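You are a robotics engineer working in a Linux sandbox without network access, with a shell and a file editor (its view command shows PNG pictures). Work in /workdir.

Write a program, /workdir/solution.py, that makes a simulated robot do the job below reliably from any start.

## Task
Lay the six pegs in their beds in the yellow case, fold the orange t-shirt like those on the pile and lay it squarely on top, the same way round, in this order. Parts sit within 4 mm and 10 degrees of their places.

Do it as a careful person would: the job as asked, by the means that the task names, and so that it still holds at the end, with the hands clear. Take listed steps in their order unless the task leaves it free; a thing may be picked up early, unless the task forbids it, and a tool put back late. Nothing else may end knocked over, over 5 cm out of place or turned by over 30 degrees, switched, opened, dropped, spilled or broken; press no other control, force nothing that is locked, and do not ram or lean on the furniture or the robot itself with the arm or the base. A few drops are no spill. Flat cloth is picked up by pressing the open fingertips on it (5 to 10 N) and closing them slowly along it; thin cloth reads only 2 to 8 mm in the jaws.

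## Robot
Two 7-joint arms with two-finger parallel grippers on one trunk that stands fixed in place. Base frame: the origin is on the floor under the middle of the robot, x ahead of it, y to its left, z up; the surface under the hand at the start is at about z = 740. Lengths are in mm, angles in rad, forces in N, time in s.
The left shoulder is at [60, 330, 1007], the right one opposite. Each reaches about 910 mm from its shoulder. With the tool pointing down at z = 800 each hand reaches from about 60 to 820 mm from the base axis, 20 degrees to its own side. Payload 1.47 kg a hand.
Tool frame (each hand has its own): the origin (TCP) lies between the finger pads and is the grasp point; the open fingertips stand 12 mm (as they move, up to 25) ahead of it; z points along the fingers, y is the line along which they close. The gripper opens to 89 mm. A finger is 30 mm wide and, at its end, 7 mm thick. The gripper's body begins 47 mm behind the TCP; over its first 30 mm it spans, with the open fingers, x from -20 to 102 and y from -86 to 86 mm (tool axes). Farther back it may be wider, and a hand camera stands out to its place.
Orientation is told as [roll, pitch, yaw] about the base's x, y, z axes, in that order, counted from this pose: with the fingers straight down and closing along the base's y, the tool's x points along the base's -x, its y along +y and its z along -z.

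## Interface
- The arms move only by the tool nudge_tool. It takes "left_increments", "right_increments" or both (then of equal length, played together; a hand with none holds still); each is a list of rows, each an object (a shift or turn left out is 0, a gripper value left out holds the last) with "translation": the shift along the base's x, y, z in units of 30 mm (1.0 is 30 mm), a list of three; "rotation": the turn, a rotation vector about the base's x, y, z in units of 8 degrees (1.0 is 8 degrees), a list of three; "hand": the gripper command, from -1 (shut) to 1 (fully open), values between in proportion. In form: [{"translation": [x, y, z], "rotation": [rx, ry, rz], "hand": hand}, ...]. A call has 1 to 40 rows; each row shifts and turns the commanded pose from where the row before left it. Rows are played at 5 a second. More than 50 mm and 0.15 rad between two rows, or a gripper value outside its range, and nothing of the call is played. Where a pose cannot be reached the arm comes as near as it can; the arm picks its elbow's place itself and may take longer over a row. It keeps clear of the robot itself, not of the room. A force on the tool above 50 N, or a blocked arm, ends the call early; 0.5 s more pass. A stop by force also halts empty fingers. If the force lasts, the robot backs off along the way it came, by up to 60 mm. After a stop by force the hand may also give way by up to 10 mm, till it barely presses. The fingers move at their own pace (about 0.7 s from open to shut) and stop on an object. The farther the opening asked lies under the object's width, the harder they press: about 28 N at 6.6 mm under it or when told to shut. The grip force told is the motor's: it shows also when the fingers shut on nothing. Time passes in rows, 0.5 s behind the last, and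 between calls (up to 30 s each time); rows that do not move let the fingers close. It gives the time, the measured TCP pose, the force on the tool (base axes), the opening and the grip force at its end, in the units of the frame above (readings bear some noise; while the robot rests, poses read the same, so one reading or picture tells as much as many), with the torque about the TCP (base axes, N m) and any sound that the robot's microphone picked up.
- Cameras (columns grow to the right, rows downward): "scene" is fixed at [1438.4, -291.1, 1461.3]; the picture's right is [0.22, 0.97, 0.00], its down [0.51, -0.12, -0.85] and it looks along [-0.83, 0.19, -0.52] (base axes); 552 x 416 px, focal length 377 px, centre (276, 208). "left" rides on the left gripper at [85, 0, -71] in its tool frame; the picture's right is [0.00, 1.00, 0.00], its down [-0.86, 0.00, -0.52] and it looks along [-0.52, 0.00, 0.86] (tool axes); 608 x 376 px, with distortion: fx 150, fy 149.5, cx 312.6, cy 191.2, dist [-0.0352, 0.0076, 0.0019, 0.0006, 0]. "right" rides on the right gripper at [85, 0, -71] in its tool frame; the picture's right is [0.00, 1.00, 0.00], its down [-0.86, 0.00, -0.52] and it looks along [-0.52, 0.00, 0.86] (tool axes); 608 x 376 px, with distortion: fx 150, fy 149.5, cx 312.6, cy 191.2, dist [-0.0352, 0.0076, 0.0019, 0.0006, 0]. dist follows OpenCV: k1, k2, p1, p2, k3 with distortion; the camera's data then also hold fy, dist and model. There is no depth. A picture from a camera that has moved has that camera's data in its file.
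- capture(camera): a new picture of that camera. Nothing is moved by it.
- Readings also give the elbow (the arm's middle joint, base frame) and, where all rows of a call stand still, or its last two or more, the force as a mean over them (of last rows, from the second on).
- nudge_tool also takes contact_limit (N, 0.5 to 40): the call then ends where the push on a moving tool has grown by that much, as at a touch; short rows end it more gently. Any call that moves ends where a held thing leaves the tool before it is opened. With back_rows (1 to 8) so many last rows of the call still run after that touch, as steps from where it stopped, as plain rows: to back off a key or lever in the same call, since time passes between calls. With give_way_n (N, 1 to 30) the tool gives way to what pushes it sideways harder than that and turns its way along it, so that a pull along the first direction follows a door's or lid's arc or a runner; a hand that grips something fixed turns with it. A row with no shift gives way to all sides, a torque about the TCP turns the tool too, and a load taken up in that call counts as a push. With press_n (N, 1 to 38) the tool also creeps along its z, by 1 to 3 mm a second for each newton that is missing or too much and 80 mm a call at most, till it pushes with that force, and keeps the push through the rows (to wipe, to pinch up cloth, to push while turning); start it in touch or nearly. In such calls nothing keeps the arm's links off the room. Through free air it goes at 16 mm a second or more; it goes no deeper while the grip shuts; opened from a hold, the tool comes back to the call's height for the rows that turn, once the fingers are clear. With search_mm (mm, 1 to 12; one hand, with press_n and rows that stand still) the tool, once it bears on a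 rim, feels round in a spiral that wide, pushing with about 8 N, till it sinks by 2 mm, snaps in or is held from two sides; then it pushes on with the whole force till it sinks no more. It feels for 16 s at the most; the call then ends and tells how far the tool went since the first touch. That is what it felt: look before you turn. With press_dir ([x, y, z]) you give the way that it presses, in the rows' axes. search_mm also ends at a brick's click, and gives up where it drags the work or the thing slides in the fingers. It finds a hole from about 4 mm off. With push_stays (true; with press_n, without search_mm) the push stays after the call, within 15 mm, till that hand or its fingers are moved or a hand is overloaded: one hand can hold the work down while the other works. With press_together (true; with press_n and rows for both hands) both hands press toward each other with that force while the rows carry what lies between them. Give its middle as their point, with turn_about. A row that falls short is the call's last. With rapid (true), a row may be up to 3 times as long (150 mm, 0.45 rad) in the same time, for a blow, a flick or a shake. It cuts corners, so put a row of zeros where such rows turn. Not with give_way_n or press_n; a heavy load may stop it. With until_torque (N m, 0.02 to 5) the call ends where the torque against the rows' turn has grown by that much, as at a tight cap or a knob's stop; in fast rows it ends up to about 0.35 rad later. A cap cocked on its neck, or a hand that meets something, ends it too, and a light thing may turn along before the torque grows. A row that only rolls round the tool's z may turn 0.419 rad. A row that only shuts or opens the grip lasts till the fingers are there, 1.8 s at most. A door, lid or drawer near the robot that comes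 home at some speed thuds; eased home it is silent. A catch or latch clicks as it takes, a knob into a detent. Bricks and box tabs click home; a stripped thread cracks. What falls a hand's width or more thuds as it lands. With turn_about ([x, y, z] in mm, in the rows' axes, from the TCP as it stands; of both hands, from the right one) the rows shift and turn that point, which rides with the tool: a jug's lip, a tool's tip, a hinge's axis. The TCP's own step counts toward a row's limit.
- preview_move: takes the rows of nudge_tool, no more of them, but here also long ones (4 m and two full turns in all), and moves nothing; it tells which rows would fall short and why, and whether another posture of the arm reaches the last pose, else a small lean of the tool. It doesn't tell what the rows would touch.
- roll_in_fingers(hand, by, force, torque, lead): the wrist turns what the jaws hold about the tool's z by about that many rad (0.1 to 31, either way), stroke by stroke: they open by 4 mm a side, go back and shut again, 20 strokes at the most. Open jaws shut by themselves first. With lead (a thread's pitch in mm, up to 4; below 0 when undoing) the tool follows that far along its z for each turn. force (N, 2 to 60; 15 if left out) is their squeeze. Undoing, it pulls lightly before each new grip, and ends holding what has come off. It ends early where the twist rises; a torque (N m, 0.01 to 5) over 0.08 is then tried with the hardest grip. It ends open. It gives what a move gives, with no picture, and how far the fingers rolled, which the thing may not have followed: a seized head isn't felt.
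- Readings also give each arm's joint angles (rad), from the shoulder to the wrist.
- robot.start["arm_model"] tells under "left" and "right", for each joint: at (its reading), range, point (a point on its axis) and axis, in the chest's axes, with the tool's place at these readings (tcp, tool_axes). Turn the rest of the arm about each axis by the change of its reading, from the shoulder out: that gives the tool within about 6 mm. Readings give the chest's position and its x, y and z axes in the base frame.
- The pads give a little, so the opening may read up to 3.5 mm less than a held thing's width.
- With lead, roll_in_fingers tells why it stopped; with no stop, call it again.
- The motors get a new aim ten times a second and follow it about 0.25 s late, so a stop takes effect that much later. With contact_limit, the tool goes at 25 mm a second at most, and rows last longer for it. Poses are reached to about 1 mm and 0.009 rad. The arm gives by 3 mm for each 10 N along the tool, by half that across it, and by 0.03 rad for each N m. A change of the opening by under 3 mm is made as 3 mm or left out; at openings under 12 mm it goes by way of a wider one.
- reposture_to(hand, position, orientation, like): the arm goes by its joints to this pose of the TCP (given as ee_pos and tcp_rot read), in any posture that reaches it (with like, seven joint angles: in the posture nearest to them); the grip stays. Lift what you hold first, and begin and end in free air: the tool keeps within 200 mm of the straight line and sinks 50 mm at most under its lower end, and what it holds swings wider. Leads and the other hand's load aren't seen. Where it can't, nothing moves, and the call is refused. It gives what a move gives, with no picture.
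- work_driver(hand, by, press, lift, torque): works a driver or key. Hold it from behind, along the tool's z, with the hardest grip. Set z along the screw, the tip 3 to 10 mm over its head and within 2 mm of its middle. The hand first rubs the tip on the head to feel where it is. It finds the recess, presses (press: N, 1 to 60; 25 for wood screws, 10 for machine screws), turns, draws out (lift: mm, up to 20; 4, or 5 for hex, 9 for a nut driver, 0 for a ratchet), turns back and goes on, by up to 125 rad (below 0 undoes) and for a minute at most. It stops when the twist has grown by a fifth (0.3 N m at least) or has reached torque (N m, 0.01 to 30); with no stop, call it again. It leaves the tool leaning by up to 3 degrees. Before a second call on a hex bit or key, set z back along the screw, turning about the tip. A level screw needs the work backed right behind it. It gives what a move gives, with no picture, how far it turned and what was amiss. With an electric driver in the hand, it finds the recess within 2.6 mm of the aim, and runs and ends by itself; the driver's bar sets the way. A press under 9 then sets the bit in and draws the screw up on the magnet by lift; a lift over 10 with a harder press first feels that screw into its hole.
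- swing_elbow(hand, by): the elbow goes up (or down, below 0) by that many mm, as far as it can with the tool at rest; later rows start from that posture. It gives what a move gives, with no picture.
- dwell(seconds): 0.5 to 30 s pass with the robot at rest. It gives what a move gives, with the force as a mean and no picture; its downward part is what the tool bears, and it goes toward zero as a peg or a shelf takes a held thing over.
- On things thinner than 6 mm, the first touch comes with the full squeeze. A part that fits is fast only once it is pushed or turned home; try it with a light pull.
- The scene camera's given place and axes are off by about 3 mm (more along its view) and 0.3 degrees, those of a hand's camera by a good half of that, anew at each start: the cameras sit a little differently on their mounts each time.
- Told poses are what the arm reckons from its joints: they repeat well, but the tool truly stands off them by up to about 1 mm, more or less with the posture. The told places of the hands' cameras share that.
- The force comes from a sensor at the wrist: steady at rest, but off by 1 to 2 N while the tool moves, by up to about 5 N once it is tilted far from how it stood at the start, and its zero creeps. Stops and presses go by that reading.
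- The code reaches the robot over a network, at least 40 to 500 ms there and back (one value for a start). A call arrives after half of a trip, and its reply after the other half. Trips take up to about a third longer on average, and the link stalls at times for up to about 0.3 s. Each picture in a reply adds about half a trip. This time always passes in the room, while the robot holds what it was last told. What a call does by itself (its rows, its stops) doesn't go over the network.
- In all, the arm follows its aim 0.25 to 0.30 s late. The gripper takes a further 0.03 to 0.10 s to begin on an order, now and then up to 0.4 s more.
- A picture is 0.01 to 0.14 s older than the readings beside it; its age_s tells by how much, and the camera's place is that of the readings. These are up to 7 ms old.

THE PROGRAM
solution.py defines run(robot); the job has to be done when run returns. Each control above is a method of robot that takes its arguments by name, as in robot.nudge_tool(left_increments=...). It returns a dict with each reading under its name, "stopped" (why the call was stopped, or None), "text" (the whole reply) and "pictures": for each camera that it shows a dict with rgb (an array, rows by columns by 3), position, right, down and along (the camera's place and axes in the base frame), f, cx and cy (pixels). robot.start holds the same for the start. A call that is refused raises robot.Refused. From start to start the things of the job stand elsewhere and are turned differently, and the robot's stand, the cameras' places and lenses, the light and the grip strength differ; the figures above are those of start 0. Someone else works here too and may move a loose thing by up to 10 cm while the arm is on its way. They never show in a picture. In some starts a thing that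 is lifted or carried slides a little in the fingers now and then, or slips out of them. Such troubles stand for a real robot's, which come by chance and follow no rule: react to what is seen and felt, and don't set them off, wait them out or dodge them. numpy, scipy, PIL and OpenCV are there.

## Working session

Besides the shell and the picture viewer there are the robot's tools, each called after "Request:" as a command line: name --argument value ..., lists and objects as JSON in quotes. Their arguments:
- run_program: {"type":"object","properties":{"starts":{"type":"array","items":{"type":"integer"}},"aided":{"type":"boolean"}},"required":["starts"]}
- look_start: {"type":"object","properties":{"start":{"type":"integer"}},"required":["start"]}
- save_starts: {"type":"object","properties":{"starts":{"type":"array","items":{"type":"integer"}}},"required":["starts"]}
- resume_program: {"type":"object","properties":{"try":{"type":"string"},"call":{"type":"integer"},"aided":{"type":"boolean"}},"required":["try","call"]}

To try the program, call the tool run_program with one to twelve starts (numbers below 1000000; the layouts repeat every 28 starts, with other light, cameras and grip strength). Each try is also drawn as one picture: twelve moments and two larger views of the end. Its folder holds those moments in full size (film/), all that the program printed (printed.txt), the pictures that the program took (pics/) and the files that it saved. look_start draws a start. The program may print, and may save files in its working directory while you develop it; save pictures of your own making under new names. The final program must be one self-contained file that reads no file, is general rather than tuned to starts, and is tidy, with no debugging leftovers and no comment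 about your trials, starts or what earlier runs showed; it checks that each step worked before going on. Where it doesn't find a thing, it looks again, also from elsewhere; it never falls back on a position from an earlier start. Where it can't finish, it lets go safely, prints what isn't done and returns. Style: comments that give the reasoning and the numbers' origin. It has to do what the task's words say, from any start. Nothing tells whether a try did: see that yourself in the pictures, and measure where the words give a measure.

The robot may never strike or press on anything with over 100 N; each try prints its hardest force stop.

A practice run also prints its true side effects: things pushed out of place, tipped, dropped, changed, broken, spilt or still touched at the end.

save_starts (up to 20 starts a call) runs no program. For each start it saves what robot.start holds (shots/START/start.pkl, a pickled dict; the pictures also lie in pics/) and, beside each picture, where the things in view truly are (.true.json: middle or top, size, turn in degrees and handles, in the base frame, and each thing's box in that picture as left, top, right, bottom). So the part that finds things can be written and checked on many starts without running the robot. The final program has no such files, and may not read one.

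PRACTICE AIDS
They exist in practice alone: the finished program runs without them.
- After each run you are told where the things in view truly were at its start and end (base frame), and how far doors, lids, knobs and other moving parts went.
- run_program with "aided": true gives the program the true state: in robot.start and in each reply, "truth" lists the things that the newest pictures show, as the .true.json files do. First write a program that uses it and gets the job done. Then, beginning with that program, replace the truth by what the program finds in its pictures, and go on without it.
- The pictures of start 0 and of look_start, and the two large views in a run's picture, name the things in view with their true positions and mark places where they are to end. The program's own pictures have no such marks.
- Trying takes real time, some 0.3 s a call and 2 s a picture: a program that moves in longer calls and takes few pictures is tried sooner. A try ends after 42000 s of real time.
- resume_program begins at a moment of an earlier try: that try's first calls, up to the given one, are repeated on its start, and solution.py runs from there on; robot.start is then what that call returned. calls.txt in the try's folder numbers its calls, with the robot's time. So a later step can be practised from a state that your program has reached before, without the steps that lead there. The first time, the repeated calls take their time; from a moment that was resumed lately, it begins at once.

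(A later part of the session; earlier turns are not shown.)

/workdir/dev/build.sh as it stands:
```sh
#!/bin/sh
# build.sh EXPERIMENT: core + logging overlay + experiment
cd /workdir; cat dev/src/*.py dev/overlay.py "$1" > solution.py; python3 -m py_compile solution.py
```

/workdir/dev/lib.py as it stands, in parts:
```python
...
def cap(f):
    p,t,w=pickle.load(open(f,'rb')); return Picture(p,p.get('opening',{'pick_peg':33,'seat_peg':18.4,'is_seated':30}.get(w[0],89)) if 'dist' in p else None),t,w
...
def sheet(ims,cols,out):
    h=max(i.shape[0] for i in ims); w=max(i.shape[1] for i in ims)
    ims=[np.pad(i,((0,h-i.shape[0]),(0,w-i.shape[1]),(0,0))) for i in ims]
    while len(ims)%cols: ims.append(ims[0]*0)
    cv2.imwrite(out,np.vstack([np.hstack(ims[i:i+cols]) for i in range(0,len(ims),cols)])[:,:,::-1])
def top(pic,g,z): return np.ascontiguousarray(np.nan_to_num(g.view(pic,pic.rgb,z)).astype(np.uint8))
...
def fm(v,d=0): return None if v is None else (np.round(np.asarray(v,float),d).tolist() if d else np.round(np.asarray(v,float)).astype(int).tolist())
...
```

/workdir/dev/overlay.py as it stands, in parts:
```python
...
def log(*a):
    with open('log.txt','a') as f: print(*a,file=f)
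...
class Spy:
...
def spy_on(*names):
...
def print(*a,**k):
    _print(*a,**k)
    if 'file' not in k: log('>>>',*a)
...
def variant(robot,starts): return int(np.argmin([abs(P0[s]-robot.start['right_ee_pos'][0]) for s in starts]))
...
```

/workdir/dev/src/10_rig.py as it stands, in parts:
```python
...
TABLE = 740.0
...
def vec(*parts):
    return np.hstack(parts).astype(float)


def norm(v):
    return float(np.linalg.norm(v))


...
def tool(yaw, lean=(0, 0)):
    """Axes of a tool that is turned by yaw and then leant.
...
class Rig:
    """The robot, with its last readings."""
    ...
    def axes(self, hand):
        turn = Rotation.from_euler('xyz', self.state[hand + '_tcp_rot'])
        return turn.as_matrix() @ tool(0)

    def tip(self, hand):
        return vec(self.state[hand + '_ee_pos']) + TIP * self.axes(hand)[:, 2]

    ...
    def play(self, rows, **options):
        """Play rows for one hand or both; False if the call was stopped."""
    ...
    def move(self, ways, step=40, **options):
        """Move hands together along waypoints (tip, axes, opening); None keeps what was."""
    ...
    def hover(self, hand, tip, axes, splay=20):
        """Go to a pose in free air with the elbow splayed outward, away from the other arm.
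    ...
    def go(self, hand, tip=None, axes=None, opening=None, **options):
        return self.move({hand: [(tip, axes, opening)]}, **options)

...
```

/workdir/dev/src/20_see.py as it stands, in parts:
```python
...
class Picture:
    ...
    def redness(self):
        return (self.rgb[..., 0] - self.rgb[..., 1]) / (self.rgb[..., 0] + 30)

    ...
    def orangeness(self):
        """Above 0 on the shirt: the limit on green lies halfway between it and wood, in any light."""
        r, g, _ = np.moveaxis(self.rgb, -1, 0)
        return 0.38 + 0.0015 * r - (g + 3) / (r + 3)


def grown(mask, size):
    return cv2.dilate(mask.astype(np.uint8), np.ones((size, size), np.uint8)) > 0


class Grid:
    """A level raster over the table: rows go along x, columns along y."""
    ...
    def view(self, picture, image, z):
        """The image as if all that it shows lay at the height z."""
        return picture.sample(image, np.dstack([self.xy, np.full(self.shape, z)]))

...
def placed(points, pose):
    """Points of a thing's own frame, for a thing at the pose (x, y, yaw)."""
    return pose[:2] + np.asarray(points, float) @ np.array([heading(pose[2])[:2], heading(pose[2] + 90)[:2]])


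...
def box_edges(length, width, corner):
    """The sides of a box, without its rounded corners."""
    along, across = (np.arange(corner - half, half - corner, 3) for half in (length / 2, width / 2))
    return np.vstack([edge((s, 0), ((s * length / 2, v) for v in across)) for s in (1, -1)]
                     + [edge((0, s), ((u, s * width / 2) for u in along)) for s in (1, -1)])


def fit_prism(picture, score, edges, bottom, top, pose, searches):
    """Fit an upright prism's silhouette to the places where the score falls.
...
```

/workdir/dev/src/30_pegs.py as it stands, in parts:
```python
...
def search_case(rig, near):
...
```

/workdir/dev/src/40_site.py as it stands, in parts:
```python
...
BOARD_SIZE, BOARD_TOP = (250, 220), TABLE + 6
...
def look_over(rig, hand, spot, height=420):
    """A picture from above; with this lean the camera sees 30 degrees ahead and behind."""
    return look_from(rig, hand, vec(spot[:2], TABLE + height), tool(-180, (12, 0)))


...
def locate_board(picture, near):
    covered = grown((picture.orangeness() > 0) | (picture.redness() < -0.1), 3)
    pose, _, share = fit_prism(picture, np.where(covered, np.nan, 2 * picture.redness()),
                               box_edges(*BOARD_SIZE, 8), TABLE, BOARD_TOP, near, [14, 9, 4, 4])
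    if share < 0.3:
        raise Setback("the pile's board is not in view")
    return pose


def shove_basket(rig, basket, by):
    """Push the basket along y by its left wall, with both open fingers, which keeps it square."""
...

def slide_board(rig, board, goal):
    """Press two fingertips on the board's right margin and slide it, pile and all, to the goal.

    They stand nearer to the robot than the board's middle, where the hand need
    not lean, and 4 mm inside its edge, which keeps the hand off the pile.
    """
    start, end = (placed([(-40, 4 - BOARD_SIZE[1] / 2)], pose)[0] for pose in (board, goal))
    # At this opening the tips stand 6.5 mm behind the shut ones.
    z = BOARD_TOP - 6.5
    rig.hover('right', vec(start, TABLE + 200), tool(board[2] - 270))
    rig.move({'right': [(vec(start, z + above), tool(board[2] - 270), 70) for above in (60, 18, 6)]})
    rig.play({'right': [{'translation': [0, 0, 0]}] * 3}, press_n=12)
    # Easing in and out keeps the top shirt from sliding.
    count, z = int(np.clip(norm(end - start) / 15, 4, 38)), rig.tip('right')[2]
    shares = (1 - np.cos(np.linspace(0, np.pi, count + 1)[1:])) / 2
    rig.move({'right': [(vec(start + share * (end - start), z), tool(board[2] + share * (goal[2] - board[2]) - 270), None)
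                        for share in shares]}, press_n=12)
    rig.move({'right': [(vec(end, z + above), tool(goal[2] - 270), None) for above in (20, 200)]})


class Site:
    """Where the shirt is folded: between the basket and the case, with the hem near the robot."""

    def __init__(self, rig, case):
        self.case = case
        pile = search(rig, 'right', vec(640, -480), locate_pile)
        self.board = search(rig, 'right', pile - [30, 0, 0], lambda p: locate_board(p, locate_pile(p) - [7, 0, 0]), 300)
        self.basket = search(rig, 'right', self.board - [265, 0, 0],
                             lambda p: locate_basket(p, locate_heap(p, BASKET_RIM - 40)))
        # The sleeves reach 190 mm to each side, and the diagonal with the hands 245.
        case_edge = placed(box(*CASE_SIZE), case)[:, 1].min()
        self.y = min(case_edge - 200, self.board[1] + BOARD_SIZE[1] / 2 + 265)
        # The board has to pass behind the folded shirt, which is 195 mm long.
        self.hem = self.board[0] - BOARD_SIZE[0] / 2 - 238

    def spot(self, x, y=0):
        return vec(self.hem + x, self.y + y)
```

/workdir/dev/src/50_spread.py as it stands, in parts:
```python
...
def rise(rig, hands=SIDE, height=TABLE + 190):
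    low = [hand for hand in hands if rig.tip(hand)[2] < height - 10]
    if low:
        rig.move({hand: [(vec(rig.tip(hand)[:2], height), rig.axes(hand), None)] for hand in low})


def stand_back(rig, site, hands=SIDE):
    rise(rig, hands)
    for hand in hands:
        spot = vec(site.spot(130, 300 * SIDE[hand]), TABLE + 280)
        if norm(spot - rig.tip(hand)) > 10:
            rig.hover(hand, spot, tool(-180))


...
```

```bash
cd /workdir; cat dev/src/20_see.py
```

```text
# ---------------------------------------------------------------- seeing

class Picture:
    """A picture with its camera; the mount is that camera's error in the tool's axes."""

    def __init__(self, data, opening=None, mount=(0, 0, 0)):
        self.data = data
        self.rgb = np.asarray(data['rgb'], np.float32)
        self.position = vec(data['position'])
        self.axes = np.array([data['right'], data['down'], data['along']], float)
        self.focal = vec(data['f'], data.get('fy', data['f']))
        self.centre = vec(data['cx'], data['cy'])
        self.dist = vec(data.get('dist', np.zeros(5)))
        self.hidden = np.zeros(self.rgb.shape[:2], np.uint8)
        if opening is not None:
            tool_axes = self.axes.T @ np.array([[0, 1, 0], [-0.856, 0, -0.517], [-0.517, 0, 0.856]])
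            tcp = self.position - tool_axes @ CAMERA
            self.position += tool_axes @ mount
            self.hide_gripper(tcp, tool_axes, opening)

    def hide_gripper(self, tcp, axes, opening):
        """Mark what a hand's camera shows of its own gripper, with 2.5 mm to spare."""
        self.hidden[292:] = 1
        lead = np.interp(opening, (35, 50, 70, OPEN), (TIP, 23, 18.5, 12.5))
        # Depth behind the tips, half width and outer face of a finger and of its linkage.
        for parts in (((-2.5, 14, 10), (35, 17.5, 17)), ((30, 17.5, 17), (60, 17.5, 36))):
            for side in (-1, 1):
                corners = [(x, side * (opening / 2 + y), lead - back)
                           for back, half, outer in parts for x in (-half, half) for y in (-2.5, outer)]
                hull = cv2.convexHull(self.pixels(tcp + corners @ axes.T).astype(np.int32))
                cv2.fillConvexPoly(self.hidden, hull, 1)

    def pixels(self, points):
        seen = (points - self.position) @ self.axes.T
        x, y = (seen[..., i] / np.maximum(seen[..., 2], 1.0) for i in (0, 1))
        k1, k2, p1, p2, k3 = self.dist
        r2 = x * x + y * y
        radial = 1 + r2 * (k1 + r2 * (k2 + r2 * k3))
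        bent = np.stack([x * radial + 2 * p1 * x * y + p2 * (r2 + 2 * x * x),
                         y * radial + 2 * p2 * x * y + p1 * (r2 + 2 * y * y)], axis=-1)
        return np.clip(self.centre + self.focal * bent, -9, 9999)

    def sample(self, image, points):
        """The image's values at a 2-D array of places; NaN where they are not seen."""
        u, v = np.moveaxis(self.pixels(points).astype(np.float32), -1, 0)
        values = cv2.remap(np.asarray(image, np.float32), u, v, cv2.INTER_LINEAR, borderMode=cv2.BORDER_REPLICATE)
        values[cv2.remap(self.hidden, u, v, cv2.INTER_NEAREST, borderValue=1) > 0] = np.nan
        return values

    def warmth(self):
        """Red less blue. Being linear, it keeps a blurred edge in its place."""
        return (self.rgb[..., 0] - self.rgb[..., 2]) / 200

    def blueness(self):
        r, g, b = np.moveaxis(self.rgb, -1, 0)
        return (b - np.maximum(r, 0.8 * g)) / (b + r + 30)

    def yellowness(self):
        r, g, b = np.moveaxis(self.rgb, -1, 0)
        return (np.minimum(r, g) - b) / (np.maximum(r, g) + 30) - np.maximum(r - 1.3 * g, 0) / (r + 30)

    def redness(self):
        return (self.rgb[..., 0] - self.rgb[..., 1]) / (self.rgb[..., 0] + 30)

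    def whiteness(self):
        """In any light, white has more blue than the table, wood and the floor have."""
        blue = self.rgb[..., 2] - 0.7 * self.rgb[..., 1]
        return blue / np.percentile(blue, 95)

    def orangeness(self):
        """Above 0 on the shirt: the limit on green lies halfway between it and wood, in any light."""
        r, g, _ = np.moveaxis(self.rgb, -1, 0)
        return 0.38 + 0.0015 * r - (g + 3) / (r + 3)


def grown(mask, size):
    return cv2.dilate(mask.astype(np.uint8), np.ones((size, size), np.uint8)) > 0


class Grid:
    """A level raster over the table: rows go along x, columns along y."""

    def __init__(self, low, high, pitch):
        self.low, self.pitch = vec(low), pitch
        self.xy = np.stack(np.meshgrid(*(np.arange(a, b, pitch) for a, b in zip(low, high)),
                                       indexing='ij'), axis=-1).astype(float)
        self.shape = self.xy.shape[:2]

    def view(self, picture, image, z):
        """The image as if all that it shows lay at the height z."""
        return picture.sample(image, np.dstack([self.xy, np.full(self.shape, z)]))

    def draw(self, *polygons):
        mask = np.zeros(self.shape, np.uint8)
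        for polygon in polygons:
            cells = (np.asarray(polygon)[:, 1::-1] - self.low[::-1]) / self.pitch
            cv2.fillPoly(mask, [np.round(cells * 8).astype(np.int32)], 1, shift=3)
        return mask > 0


def placed(points, pose):
    """Points of a thing's own frame, for a thing at the pose (x, y, yaw)."""
    return pose[:2] + np.asarray(points, float) @ np.array([heading(pose[2])[:2], heading(pose[2] + 90)[:2]])


def box(length, width):
    return np.array([[-1, -1], [1, -1], [1, 1], [-1, 1]]) * [length / 2, width / 2]


def find_boxes(grid, score, size, margin, count, yaws=range(0, 180, 6), hollow=False):
    """Poses of boxes of this size, or of their rims, that score higher than the band round them.

    Gives up to count pairs (contrast, pose), the best first. The weakest side
    of the band counts most, so that a strip of something larger is no match.
    Places without a score (NaN) are left out, up to half of the box.
    """
    reach = grid.pitch * np.ceil((norm(size) / 2 + 1.5 * margin) / grid.pitch)
    stamp = Grid([-reach] * 2, [reach + 0.1] * 2, grid.pitch)
    known = np.dstack([np.nan_to_num(score), ~np.isnan(score)]).astype(np.float32)
    contrasts = []
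    for yaw in yaws:
        pose = vec(0, 0, yaw)
        inner = stamp.draw(placed(box(*(vec(size) - 3)), pose))
        if hollow:
            inner &= ~stamp.draw(placed(box(*(vec(size) - 2 * margin)), pose))
        band = stamp.draw(placed(box(*(vec(size) + 2 * margin)), pose))
        band &= ~stamp.draw(placed(box(*size), pose))
        left = stamp.xy @ heading(yaw + 90)[:2] > 0
        sums = [cv2.filter2D(known, -1, (m / m.sum()).astype(np.float32), borderType=cv2.BORDER_CONSTANT)
                for m in (inner, band & left, band & ~left)]
        means = [both[..., 0] / np.maximum(both[..., 1], 0.5) for both in sums]
        contrasts.append(means[0] - 0.75 * np.maximum(*means[1:]) - 0.25 * np.minimum(*means[1:]))
    best, best_yaw = np.max(contrasts, axis=0), vec(*yaws)[np.argmax(contrasts, axis=0)]
    border = int(min(size) / 2 / grid.pitch)
    best = np.pad(best[border:-border, border:-border], border, constant_values=-1)
    found = []
    for _ in range(count):
        cell = np.unravel_index(np.argmax(best), best.shape)
        found.append((best[cell], vec(grid.xy[cell], best_yaw[cell])))
        best[grid.draw(placed(box(*(1.7 * vec(size))), found[-1][1]))] = -1
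    return found


def edge(normal, points):
    """Rows (u, v, normal's u, normal's v) of points on one side of an outline."""
    points = np.array(list(points), float)
    return np.column_stack([points, np.tile(normal, (len(points), 1))])


def box_edges(length, width, corner):
    """The sides of a box, without its rounded corners."""
    along, across = (np.arange(corner - half, half - corner, 3) for half in (length / 2, width / 2))
    return np.vstack([edge((s, 0), ((s * length / 2, v) for v in across)) for s in (1, -1)]
                     + [edge((0, s), ((u, s * width / 2) for u in along)) for s in (1, -1)])


def fit_prism(picture, score, edges, bottom, top, pose, searches):
    """Fit an upright prism's silhouette to the places where the score falls.

    Each of the searches is how far to either side an edge is looked for. Length
    and width are left free, so that blur or a camera that is a little higher
    than told do not shift the result. Gives the pose, the two apparent scales
    and the share of the visible outline that has an edge (1 mm off counts half).
    """
    points, normals = edges[:, :2], edges[:, 2:]
    half = np.abs(points).max(axis=0)
    pose, swell, share = vec(pose), np.zeros(2), 0.0
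    for search in searches:
        p = placed(points * (1 + swell / half), pose)
        n = placed(normals, vec(0, 0, pose[2]))
        # Where a side faces the camera, its foot bounds the silhouette.
        z = np.where(np.sum(n * (picture.position[:2] - p), axis=1) > 0, bottom, top)
        offsets = np.arange(-search - 1, search + 1.01, 0.25)
        line = p[:, None] + offsets[:, None] * n[:, None]
        values = picture.sample(score, np.dstack([line, np.broadcast_to(z[:, None], line.shape[:2])]))
        seen = ~np.isnan(values).any(axis=1)
        if seen.sum() < 12:
            return pose, 1 + swell / half, 0.0
        fall = np.maximum(values[seen, :-8] - values[seen, 8:], 0)
        peak = fall.max(axis=1)
        crest = np.maximum(fall - 0.7 * peak[:, None], 0) + 1e-9
        miss = crest @ offsets[4:-4] / crest.sum(axis=1)
        turning = points[:, 0] * normals[:, 1] - points[:, 1] * normals[:, 0]
        slopes = np.column_stack([n, turning / 50, points * normals / half])[seen]
        strength = np.clip(peak / (np.percentile(peak, 60) + 1e-9), 0, 1) ** 2
        stiffness = np.diag([0.02, 0.02, 0.02, 0.5, 0.5])
        change, spread = np.zeros(5), 2.0 * search
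        for _ in range(7):
            weight = strength / (1 + ((miss - slopes @ change) / spread) ** 2)
            change = np.linalg.solve(slopes.T * weight @ slopes + stiffness,
                                     slopes.T * weight @ miss - stiffness @ vec(0, 0, 0, swell))
            spread = max(spread / 2, 0.25 * search)
        pose += vec(change[:2], np.degrees(change[2] / 50))
        swell += change[3:]
        share = np.mean((peak > 0.04) / (1 + (miss - slopes @ change) ** 2))
    return pose, 1 + swell / half, share
```

```bash
cd /workdir; tail -32 runs/023_start17/log.txt | cut -c1-220; ls runs/023_start17/*.pkl; cat dev/showcap.py dev/montage.py
```

```text
#90 look_from t=243.8 r=7 L=[622, -59, 984] w88.8 g0 [0, 0, 0] 
#91 cap left look_from [[578, -418, 747], [486, -414, 745], [413, -377, 748], [516, -545, 745]] [387, -490, 755] 0.23
    locate_pile [773.5, -59.8, -7.5]
#92 cap left body [[578, -418, 747], [486, -414, 745], [413, -377, 748], [516, -545, 745]] [387, -490, 755] 0.23
    locate_board [771.0, -70.8, -3.6]
#93 hover t=246.7 r=6 L=[518, 235, 1047] w88.8 g0 [0, 0, 0] e[99, 323, 1302] j[17, -3, -5, 107, 0, 76, 12] 
   package [485, -62, 3] [196, 176, -94, 95, 0]
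#94 hover t=250.6 r=9 L=[565, 9, 954] w88.8 g0 [0, 0, 0] e[204, 281, 1263] j[12, 21, 20, 96, 5, 57, 121] 
#95 hover t=253.7 r=7 R=[572, -122, 955] w70.4 g0 [0, 0, 0] e[186, -324, 1277] j[-10, 16, 30, 103, 5, 59, 103] 
#96 pinch t=256.0 r=5 L=[564, 8, 773] w40.5 g0 [0, 0, 0] R=[572, -123, 773] w39.6 g0 [0, 0, 0] 
#97 pinch t=258.0 r=5 L=[564, 6, 767] w0.0 g17 [0, 0, 2] R=[571, -121, 767] w0.0 g18 [-1, -1, 5] 
#98 carry t=261.4 r=9 L=[397, -1, 1021] w0.0 g17 [0, 0, 0] R=[405, -134, 1020] w0.0 g19 [0, 0, 0] 
#99 carry t=265.0 r=8 L=[695, 13, 988] w0.0 g18 [0, 1, 0] R=[690, -121, 988] w0.0 g18 [-1, 0, 0] 
#100 carry t=268.3 r=8 L=[833, 8, 819] w0.0 g18 [0, 2, 0] R=[829, -133, 824] w0.0 g18 [0, 0, 0] 
#101 let_go t=271.1 r=7 L=[854, 8, 872] w34.0 g0 [0, 1, 0] R=[848, -135, 876] w34.0 g0 [0, 0, 0] 
#102 rise t=272.4 r=3 L=[853, 8, 946] w34.0 g0 [1, 1, 0] R=[847, -136, 951] w34.0 g0 [0, 0, 1] 
#103 hover t=275.8 r=7 L=[518, 234, 1044] w34.0 g0 [0, 0, 0] e[99, 321, 1302] j[8, -3, 4, 107, 0, 75, 12] 
#104 hover t=279.6 r=9 R=[518, -365, 1045] w34.0 g0 [0, 0, 0] e[93, -331, 1303] j[-8, -4, 3, 108, 0, 76, -5] 
#105 look_from t=282.3 r=5 L=[653, -60, 982] w88.8 g0 [0, 0, -1] 
#106 cap left look_from [[578, -418, 747], [486, -414, 745], [413, -377, 748], [516, -545, 745]] [387, -490, 755] 0.23
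Traceback (most recent call last):
  File "solution.py", line 1239, in run
    try: body(robot)
         ~~~~^^^^^^^
  File "solution.py", line 1234, in body
    b=locate_board(look_over(rig,'left',b[:2]-[30,0],330),pile-[7,0,0]); stand_back(rig,site); rig.look('scene')
  File "solution.py", line 1063, in wrapped
    r=f(*a,**k)
  File "solution.py", line 734, in locate_board
    raise Setback("the pile's board is not in view")
<run_path>.Setback: the pile's board is not in view

runs/023_start17/cap_003.pkl
runs/023_start17/cap_005.pkl
runs/023_start17/cap_007.pkl
runs/023_start17/cap_010.pkl
runs/023_start17/cap_012.pkl
runs/023_start17/cap_014.pkl
runs/023_start17/cap_018.pkl
runs/023_start17/cap_023.pkl
runs/023_start17/cap_082.pkl
runs/023_start17/cap_091.pkl
runs/023_start17/cap_092.pkl
runs/023_start17/cap_106.pkl
"""showcap.py OUT files... : rectified views round the peg under the hand with truth drawn"""
import sys,pickle,numpy as np,cv2
sys.path.insert(0,'dev')
src=''.join(open(f).read() for f in sorted(__import__('glob').glob('dev/src/*.py')))
exec(src)
def load(f):
    p,t,w=pickle.load(open(f,'rb')); return Picture(p),t,w
def rect(f,z,half=70,pitch=0.35,centre=None):
    pic,truth,who=load(f)
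    pegs=[t for t in truth if 'storm' in t['name']]
    # the point under the tips
    tip=pic.position+pic.axes.T@np.array([0,0.86*85*1+(-0.52)*(-71-25)*-1*-1,0])*0
    fwd=pic.axes[2]*0.86-pic.axes[1]*0.52; xax=-pic.axes[1]*0.86-pic.axes[2]*0.52
    tip=pic.position+fwd*96-xax*85
    c=tip[:2] if centre is None else centre
    g=Grid(c-half,c+half,pitch)
    im=np.nan_to_num(g.view(pic,pic.rgb,z)).astype(np.uint8).copy()
    for t in pegs:
        pose=vec(t['centre'][:2],t['yaw'])
        P=(placed(box(76,19),pose)[:,::-1]-g.low[::-1])/pitch
        cv2.polylines(im,[np.round(P).astype(np.int32)],True,(255,0,0),1)
        a=(placed([(30,0)],pose)[0][::-1]-g.low[::-1])/pitch
        cv2.circle(im,tuple(np.round(a).astype(int)),3,(255,0,0),-1)
    cv2.putText(im,f.split('/')[-2][4:]+' '+f[-7:-4]+' '+who[0],(3,14),0,0.45,(255,255,255),1)
    return im[:,:,::-1]
if __name__=='__main__':
    ims=[rect(a.split('@')[0],float(a.split('@')[1])) for a in sys.argv[2:]]
    s=min(i.shape[0] for i in ims); ims=[i[:s,:s] for i in ims]
    while len(ims)%3: ims.append(ims[0]*0)
    cv2.imwrite(sys.argv[1],np.vstack([np.hstack(ims[i:i+3]) for i in range(0,len(ims),3)]))
import sys,cv2,numpy as np
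def montage(files,out,cols=3,scale=1.0,labels=None):
    ims=[cv2.imread(f) if isinstance(f,str) else f for f in files]
    ims=[cv2.resize(i,None,fx=scale,fy=scale,interpolation=cv2.INTER_CUBIC if scale>1 else cv2.INTER_AREA) for i in ims]
    h=max(i.shape[0] for i in ims);w=max(i.shape[1] for i in ims)
    rows=(len(ims)+cols-1)//cols
    M=np.zeros((rows*h,cols*w,3),np.uint8)
    for k,i in enumerate(ims):
        y,x=k//cols*h,k%cols*w
        M[y:y+i.shape[0],x:x+i.shape[1]]=i
        l=labels[k] if labels else (files[k][-34:] if isinstance(files[k],str) else str(k))
        cv2.putText(M,str(l),(x+3,y+14),0,0.5,(0,0,0),3);cv2.putText(M,str(l),(x+3,y+14),0,0.5,(0,255,255),1)
    cv2.imwrite(out,M)
if __name__=='__main__':
    montage(sys.argv[4:],sys.argv[1],int(sys.argv[2]),float(sys.argv[3]))
```

```bash
cd /workdir; cat > tmp/t1.py <<'E'
exec(open('dev/lib.py').read())
ims=[]
for f in ['runs/023_start17/cap_082.pkl','runs/023_start17/cap_092.pkl','runs/023_start17/cap_106.pkl']:
    p,t,w=cap(f)
    for x in t:
        if 'shirt' in x['name'] or 'board' in x['name'] or 'pile' in x['name']: print(f[-7:],x['name'],x['centre'],x.get('yaw'),x.get('size'))
    ims.append(p.rgb.astype(np.uint8))
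sheet(ims,2,'tmp/a.png')
E
python3 tmp/t1.py
```

```text
082.pkl orange t-shirt [481.0, -450.0, 778.0] None None
082.pkl folded blue t-shirt [755.0, -444.0, 776.0] 88.0 [180.0, 199.0, 20.0]
082.pkl folded green t-shirt [751.0, -440.0, 756.0] 87.0 [180.0, 199.0, 20.0]
082.pkl t-shirt pile board [750.0, -441.0, 743.0] 87.0 [220.0, 250.0, 6.0]
092.pkl orange t-shirt [481.0, -450.0, 778.0] None None
092.pkl folded blue t-shirt [771.0, -61.0, 776.0] 83.0 [180.0, 199.0, 20.0]
092.pkl folded green t-shirt [768.0, -61.0, 756.0] 83.0 [180.0, 199.0, 20.0]
092.pkl t-shirt pile board [769.0, -69.0, 743.0] 87.0 [220.0, 250.0, 6.0]
106.pkl orange t-shirt [481.0, -450.0, 778.0] None None
106.pkl folded blue t-shirt [769.0, -61.0, 776.0] 84.0 [180.0, 199.0, 20.0]
106.pkl folded green t-shirt [767.0, -61.0, 756.0] 83.0 [180.0, 199.0, 20.0]
106.pkl t-shirt pile board [769.0, -69.0, 743.0] 87.0 [220.0, 250.0, 6.0]
```

View /workdir/tmp/a.png

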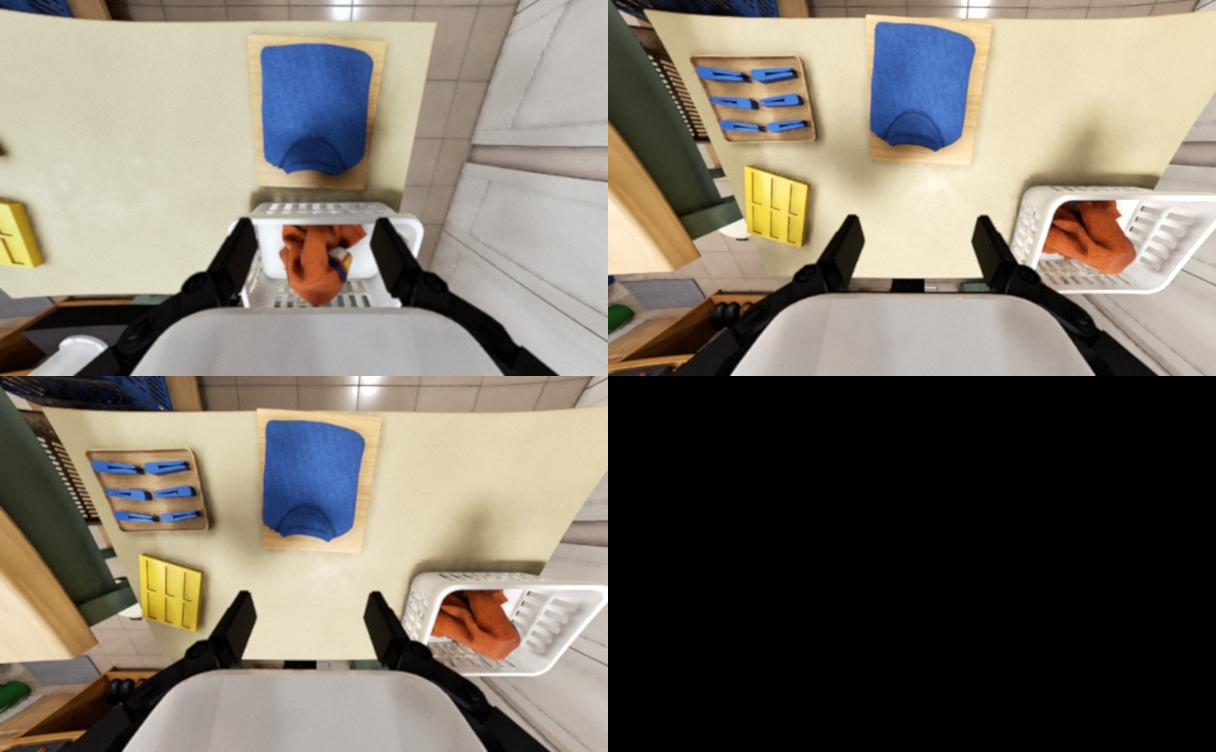

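```bash
cd /workdir; cat > tmp/t1.py <<'E'
exec(open('dev/lib.py').read())
ims=[]
for f in sorted(glob.glob('runs/02[0-3]_start*/cap_*.pkl')):
    p,t,w=cap(f)
    if 'dist' not in p.data: continue
    b=[x for x in t if 'pile board' in x['name']]
    if not b: continue
    b=b[0]; true=vec(b['centre'][:2],b['yaw']-90)
    if norm(p.position[:2]-true[:2])>140 or p.position[2]<1000 or p.position[2]>1100: continue
    covered = grown((p.orangeness() > 0) | (p.redness() < -0.1), 3)
    res=[]
    for d in ([0,0,0],[8,9,3],[-8,-9,-3]):
        pose,sc,share=fit_prism(p,np.where(covered,np.nan,2*p.redness()),box_edges(*BOARD_SIZE,8),TABLE,BOARD_TOP,true+d,[14,9,4,4])
        res.append((fm(pose-true,1),round(share,2)))
    print(f[5:],res)
    g=Grid(true[:2]-160,true[:2]+160,1.5)
    v=np.nan_to_num(g.view(p,p.redness(),745)); m=np.median(v[:8])
    ims.append(np.hstack([top(p,g,745),np.repeat(np.clip((v-m)*1200+60,0,255).astype(np.uint8)[...,None],3,2)]))
sheet(ims[::3][:15],3,'tmp/a.png')
E
python3 tmp/t1.py
```

```text
021_start0/cap_012.pkl [([0.8, 3.8, -0.1], np.float64(0.71)), ([0.8, 3.8, -0.1], np.float64(0.71)), ([0.8, 3.8, -0.1], np.float64(0.71))]
021_start1/cap_012.pkl [([1.4, 1.7, -0.6], np.float64(0.66)), ([1.4, 1.7, -0.6], np.float64(0.65)), ([1.4, 1.7, -0.6], np.float64(0.65))]
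021_start12/cap_012.pkl [([-4.2, -1.1, -0.6], np.float64(0.7)), ([-4.2, -1.1, -0.6], np.float64(0.7)), ([-4.2, -1.1, -0.6], np.float64(0.7))]
021_start17/cap_012.pkl [([0.1, 0.2, 0.3], np.float64(0.53)), ([0.1, 0.2, 0.3], np.float64(0.52)), ([0.1, 0.2, 0.3], np.float64(0.52))]
021_start19/cap_012.pkl [([3.0, -0.6, 0.3], np.float64(0.75)), ([3.0, -0.6, 0.3], np.float64(0.75)), ([3.0, -0.6, 0.3], np.float64(0.75))]
021_start24/cap_012.pkl [([-4.3, -0.5, 0.2], np.float64(0.73)), ([-4.2, -0.5, 0.2], np.float64(0.73)), ([-4.3, -0.5, 0.2], np.float64(0.72))]
021_start4/cap_012.pkl [([1.4, 0.7, 0.4], np.float64(0.76)), ([1.4, 0.7, 0.4], np.float64(0.76)), ([1.4, 0.7, 0.4], np.float64(0.76))]
021_start8/cap_012.pkl [([-3.2, 2.6, 0.4], np.float64(0.73)), ([-3.2, 2.6, 0.4], np.float64(0.73)), ([-3.2, 2.6, 0.4], np.float64(0.73))]
022_start0/cap_012.pkl [([-0.4, 3.4, -0.1], np.float64(0.72)), ([-0.4, 3.4, -0.1], np.float64(0.72)), ([-0.4, 3.4, -0.1], np.float64(0.73))]
022_start0/cap_068.pkl [([0.2, 3.9, -0.1], np.float64(0.73)), ([0.2, 3.9, -0.1], np.float64(0.73)), ([0.2, 3.9, -0.1], np.float64(0.73))]
022_start1/cap_012.pkl [([1.9, 1.7, -0.7], np.float64(0.67)), ([1.9, 1.7, -0.7], np.float64(0.67)), ([1.9, 1.7, -0.6], np.float64(0.67))]
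022_start1/cap_068.pkl [([1.7, 1.6, -0.6], np.float64(0.64)), ([1.7, 1.6, -0.6], np.float64(0.64)), ([1.7, 1.6, -0.6], np.float64(0.64))]
022_start1/cap_076.pkl [([2.7, 0.4, -0.2], np.float64(0.54)), ([2.7, 0.4, -0.2], np.float64(0.54)), ([2.7, 0.4, -0.2], np.float64(0.53))]
022_start1/cap_077.pkl [([2.8, 0.3, -0.2], np.float64(0.56)), ([2.8, 0.3, -0.2], np.float64(0.57)), ([2.8, 0.3, -0.2], np.float64(0.56))]
022_start1/cap_088.pkl [([2.9, 0.2, -0.2], np.float64(0.55)), ([2.9, 0.2, -0.2], np.float64(0.55)), ([2.9, 0.2, -0.2], np.float64(0.56))]
022_start1/cap_098.pkl [([2.9, 1.2, -1.0], np.float64(0.63)), ([2.9, 1.2, -1.0], np.float64(0.63)), ([2.9, 1.2, -1.0], np.float64(0.63))]
022_start1/cap_109.pkl [([1.9, 1.1, -0.8], np.float64(0.63)), ([1.9, 1.1, -0.8], np.float64(0.62)), ([1.9, 1.1, -0.8], np.float64(0.63))]
022_start17/cap_012.pkl [([0.2, 0.4, 0.3], np.float64(0.54)), ([0.2, 0.4, 0.3], np.float64(0.54)), ([0.2, 0.4, 0.3], np.float64(0.53))]
022_start17/cap_064.pkl [([1.3, 0.4, 0.2], np.float64(0.54)), ([1.3, 0.4, 0.2], np.float64(0.54)), ([1.3, 0.4, 0.2], np.float64(0.54))]
022_start17/cap_072.pkl [([-1.4, 1.3, -0.8], np.float64(0.45)), ([-1.3, 1.3, -0.8], np.float64(0.45)), ([-1.4, 1.3, -0.8], np.float64(0.45))]
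022_start17/cap_073.pkl [([-1.9, 1.6, -0.7], np.float64(0.43)), ([-1.9, 1.6, -0.7], np.float64(0.44)), ([-1.9, 1.6, -0.7], np.float64(0.43))]
022_start17/cap_084.pkl [([-1.6, 1.6, -0.5], np.float64(0.31)), ([-1.6, 1.6, -0.5], np.float64(0.31)), ([-1.6, 1.6, -0.5], np.float64(0.31))]
022_start24/cap_012.pkl [([-4.6, -0.7, 0.0], np.float64(0.71)), ([-4.6, -0.7, 0.0], np.float64(0.71)), ([-4.6, -0.7, 0.0], np.float64(0.71))]
022_start24/cap_068.pkl [([-5.3, -0.4, -0.0], np.float64(0.68)), ([-5.3, -0.4, -0.0], np.float64(0.68)), ([-5.3, -0.4, -0.0], np.float64(0.68))]
022_start24/cap_076.pkl [([2.3, 2.9, -0.3], np.float64(0.66)), ([2.3, 2.9, -0.3], np.float64(0.66)), ([2.3, 2.9, -0.3], np.float64(0.66))]
022_start24/cap_077.pkl [([2.8, 2.9, -0.2], np.float64(0.72)), ([2.8, 2.9, -0.2], np.float64(0.72)), ([2.8, 2.9, -0.2], np.float64(0.72))]
022_start24/cap_088.pkl [([2.8, 2.9, -0.2], np.float64(0.69)), ([2.8, 2.9, -0.2], np.float64(0.69)), ([2.8, 2.9, -0.2], np.float64(0.69))]
022_start24/cap_098.pkl [([-1.6, -0.3, -0.0], np.float64(0.65)), ([-1.6, -0.3, -0.0], np.float64(0.65)), ([-1.6, -0.3, -0.0], np.float64(0.65))]
022_start4/cap_012.pkl [([1.4, 1.0, 0.4], np.float64(0.74)), ([1.4, 1.0, 0.4], np.float64(0.74)), ([1.4, 1.0, 0.4], np.float64(0.75))]
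022_start4/cap_068.pkl [([0.5, 0.7, 0.2], np.float64(0.72)), ([0.5, 0.7, 0.2], np.float64(0.72)), ([0.4, 0.7, 0.2], np.float64(0.73))]
022_start4/cap_076.pkl [([4.5, -0.2, 0.3], np.float64(0.55)), ([4.5, -0.2, 0.3], np.float64(0.55)), ([3.0, -0.2, 0.3], np.float64(0.5))]
022_start4/cap_077.pkl [([4.3, -0.4, 0.3], np.float64(0.51)), ([4.3, -0.4, 0.3], np.float64(0.52)), ([4.3, -0.4, 0.3], np.float64(0.52))]
022_start4/cap_088.pkl [([3.4, -0.5, 0.2], np.float64(0.54)), ([3.4, -0.5, 0.2], np.float64(0.54)), ([3.4, -0.5, 0.2], np.float64(0.54))]
022_start4/cap_098.pkl [([2.4, 1.5, 0.2], np.float64(0.72)), ([2.4, 1.5, 0.2], np.float64(0.72)), ([2.4, 1.5, 0.2], np.float64(0.72))]
022_start8/cap_012.pkl [([-3.4, 2.6, 0.3], np.float64(0.74)), ([-3.4, 2.6, 0.3], np.float64(0.74)), ([-3.4, 2.6, 0.3], np.float64(0.74))]
022_start8/cap_068.pkl [([-3.5, 2.8, 0.4], np.float64(0.78)), ([-3.5, 2.8, 0.4], np.float64(0.78)), ([-3.5, 2.8, 0.4], np.float64(0.78))]
023_start17/cap_012.pkl [([0.2, 0.4, 0.3], np.float64(0.56)), ([0.2, 0.4, 0.3], np.float64(0.56)), ([0.2, 0.4, 0.3], np.float64(0.56))]
023_start17/cap_082.pkl [([0.6, 0.2, 0.4], np.float64(0.54)), ([0.6, 0.2, 0.4], np.float64(0.54)), ([0.6, 0.2, 0.4], np.float64(0.54))]
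023_start17/cap_091.pkl [([0.3, 1.0, -0.5], np.float64(0.33)), ([0.3, 1.0, -0.5], np.float64(0.32)), ([0.3, 1.0, -0.5], np.float64(0.33))]
023_start17/cap_092.pkl [([0.5, 1.0, -0.6], np.float64(0.34)), ([0.5, 1.0, -0.6], np.float64(0.34)), ([0.5, 1.0, -0.6], np.float64(0.33))]
023_start17/cap_106.pkl [([-0.1, 1.4, -0.7], np.float64(0.27)), ([0.3, 1.4, -0.7], np.float64(0.25)), ([-0.7, 1.4, -0.6], np.float64(0.27))]
023_start24/cap_012.pkl [([-4.8, -0.6, 0.1], np.float64(0.7)), ([-4.8, -0.6, 0.1], np.float64(0.7)), ([-4.8, -0.6, 0.1], np.float64(0.7))]
023_start24/cap_087.pkl [([-4.7, -0.6, 0.0], np.float64(0.75)), ([-4.7, -0.6, 0.0], np.float64(0.75)), ([-4.7, -0.6, 0.0], np.float64(0.75))]
023_start26/cap_012.pkl [([-4.0, 0.8, 0.5], np.float64(0.75)), ([-4.0, 0.8, 0.5], np.float64(0.75)), ([-4.0, 0.8, 0.5], np.float64(0.74))]
023_start26/cap_087.pkl [([-4.2, 0.3, 0.7], np.float64(0.75)), ([-4.2, 0.3, 0.7], np.float64(0.75)), ([-4.2, 0.3, 0.7], np.float64(0.75))]
023_start8/cap_012.pkl [([-3.2, 2.7, 0.5], np.float64(0.74)), ([-3.2, 2.7, 0.5], np.float64(0.74)), ([-3.2, 2.7, 0.5], np.float64(0.74))]
023_start8/cap_087.pkl [([-3.9, 2.4, 0.6], np.float64(0.75)), ([-3.9, 2.4, 0.6], np.float64(0.76)), ([-3.9, 2.4, 0.6], np.float64(0.76))]
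```

View /workdir/tmp/a.png

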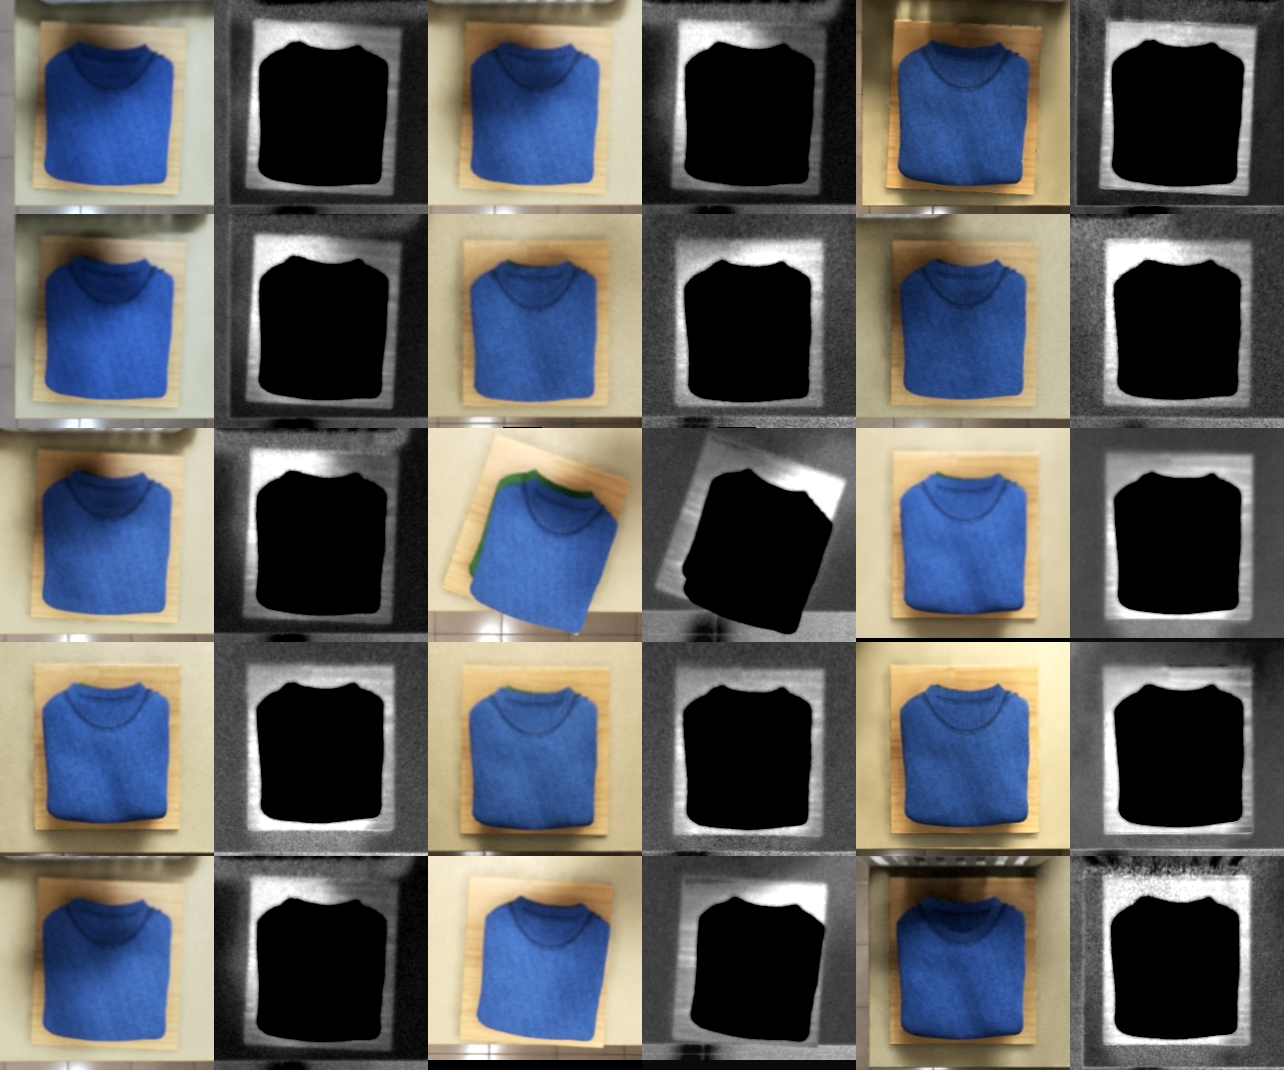

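```bash
cd /workdir; python3 - <<'E'
import re
p='dev/src/40_site.py'; s=open(p).read()
s=s.replace("np.nan, 2 * picture.redness()),","np.nan, 4 * picture.redness()),").replace("if share < 0.3:","if share < 0.25:")
a=s.index("def slide_board"); b=s.index("class Site")
s=s[:a]+'''def slide_board(rig, board, goal):
    """Press two fingertips on the board's right margin and slide it, pile and all, to the goal.

    They stand nearer to the robot than the board's middle, where the hand need
    not lean, and only half on the board, which keeps them off the pile.
    """
    start, end = (placed([(-40, -BOARD_SIZE[1] / 2)], pose)[0] for pose in (board, goal))
    # At this opening the tips stand 6.5 mm behind the shut ones.
    z = BOARD_TOP - 6.5
    rig.hover('right', vec(start, TABLE + 200), tool(board[2] - 270))
    rig.move({'right': [(vec(start, z + above), tool(board[2] - 270), 70) for above in (60, 18, 4)]})
    # The push lasts for one call only. Easing in and out keeps the top shirt from sliding.
    count = int(np.clip(norm(end - start) / 12, 4, 31))
    shares = np.diff(1 - np.cos(np.linspace(0, np.pi, count + 1))) / 2
    rig.play({'right': [{'translation': (vec(end - start, 0) * share / 30).tolist(),
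                         'rotation': [0, 0, (goal[2] - board[2]) * share / 8]}
                        for share in vec(np.zeros(8), shares, 0)]}, press_n=PRESS[0])
    rise(rig, ['right'])


PRESS = [14]


'''+s[b:]
open(p,'w').write(s)
p='dev/src/50_spread.py'; s=open(p).read()
s=s.replace('''    low = [hand for hand in hands if rig.tip(hand)[2] < height - 10]
    if low:
        rig.move({hand: [(vec(rig.tip(hand)[:2], height), rig.axes(hand), None)] for hand in low})
''','''    """Go straight up; a call that ends as the fingers come free is taken up again."""
    for _ in range(3):
        low = [hand for hand in hands if rig.tip(hand)[2] < height - 10]
        if low:
            rig.move({hand: [(vec(rig.tip(hand)[:2], height), rig.axes(hand), None)] for hand in low})
''')
open(p,'w').write(s)
E
cat > dev/x_board.py <<'E'
STARTS=[0,1,4,8,12,17,19,24,2,10,26,6]
spy_on('locate_basket','locate_pile','locate_board')
def tr():
    log('   TRUE',*[(n[:12],fm(THINGS[n]['centre'][:2]),THINGS[n].get('yaw')) for n in THINGS if 'board' in n or 'folded' in n or 'basket' in n])
def body(robot):
    v=variant(robot,STARTS); log('variant',v); PRESS[0]=[14,22][v%2]
    rig=Rig(Spy(robot))
    rig.move({'left':[(vec(500,270,1050),tool(-270),None)],'right':[(vec(480,-330,1080),tool(-180),None)]})
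    case=search_case(rig,vec(520,220,0))
    rig.go('left',vec(450,280,1050),tool(-180))
    site=Site(rig,case); log('site',site.hem,site.y); tr()
    edge_=site.basket[1]+160; goal=min(edge_,site.y-228)
    if edge_-goal>8: shove_basket(rig,site.basket,goal-edge_)
    site.basket[1]+=goal-edge_
    stand_back(rig,site)
    b=vec(site.board[0],min(site.y+60,-60),0)
    slide_board(rig,site.board,b)
    b=locate_board(look_over(rig,'right',b[:2]-[30,0],300),b); tr()
    slide_board(rig,b,site.board)
    if edge_-goal>8: shove_basket(rig,site.basket,edge_-goal)
    look_over(rig,'right',site.board[:2]-[100,0],400); tr()
def run(robot):
    try: body(robot)
    except Exception:
        import traceback; log(traceback.format_exc())
E
sh dev/build.sh dev/x_board.py
```

```text
(no output)
```

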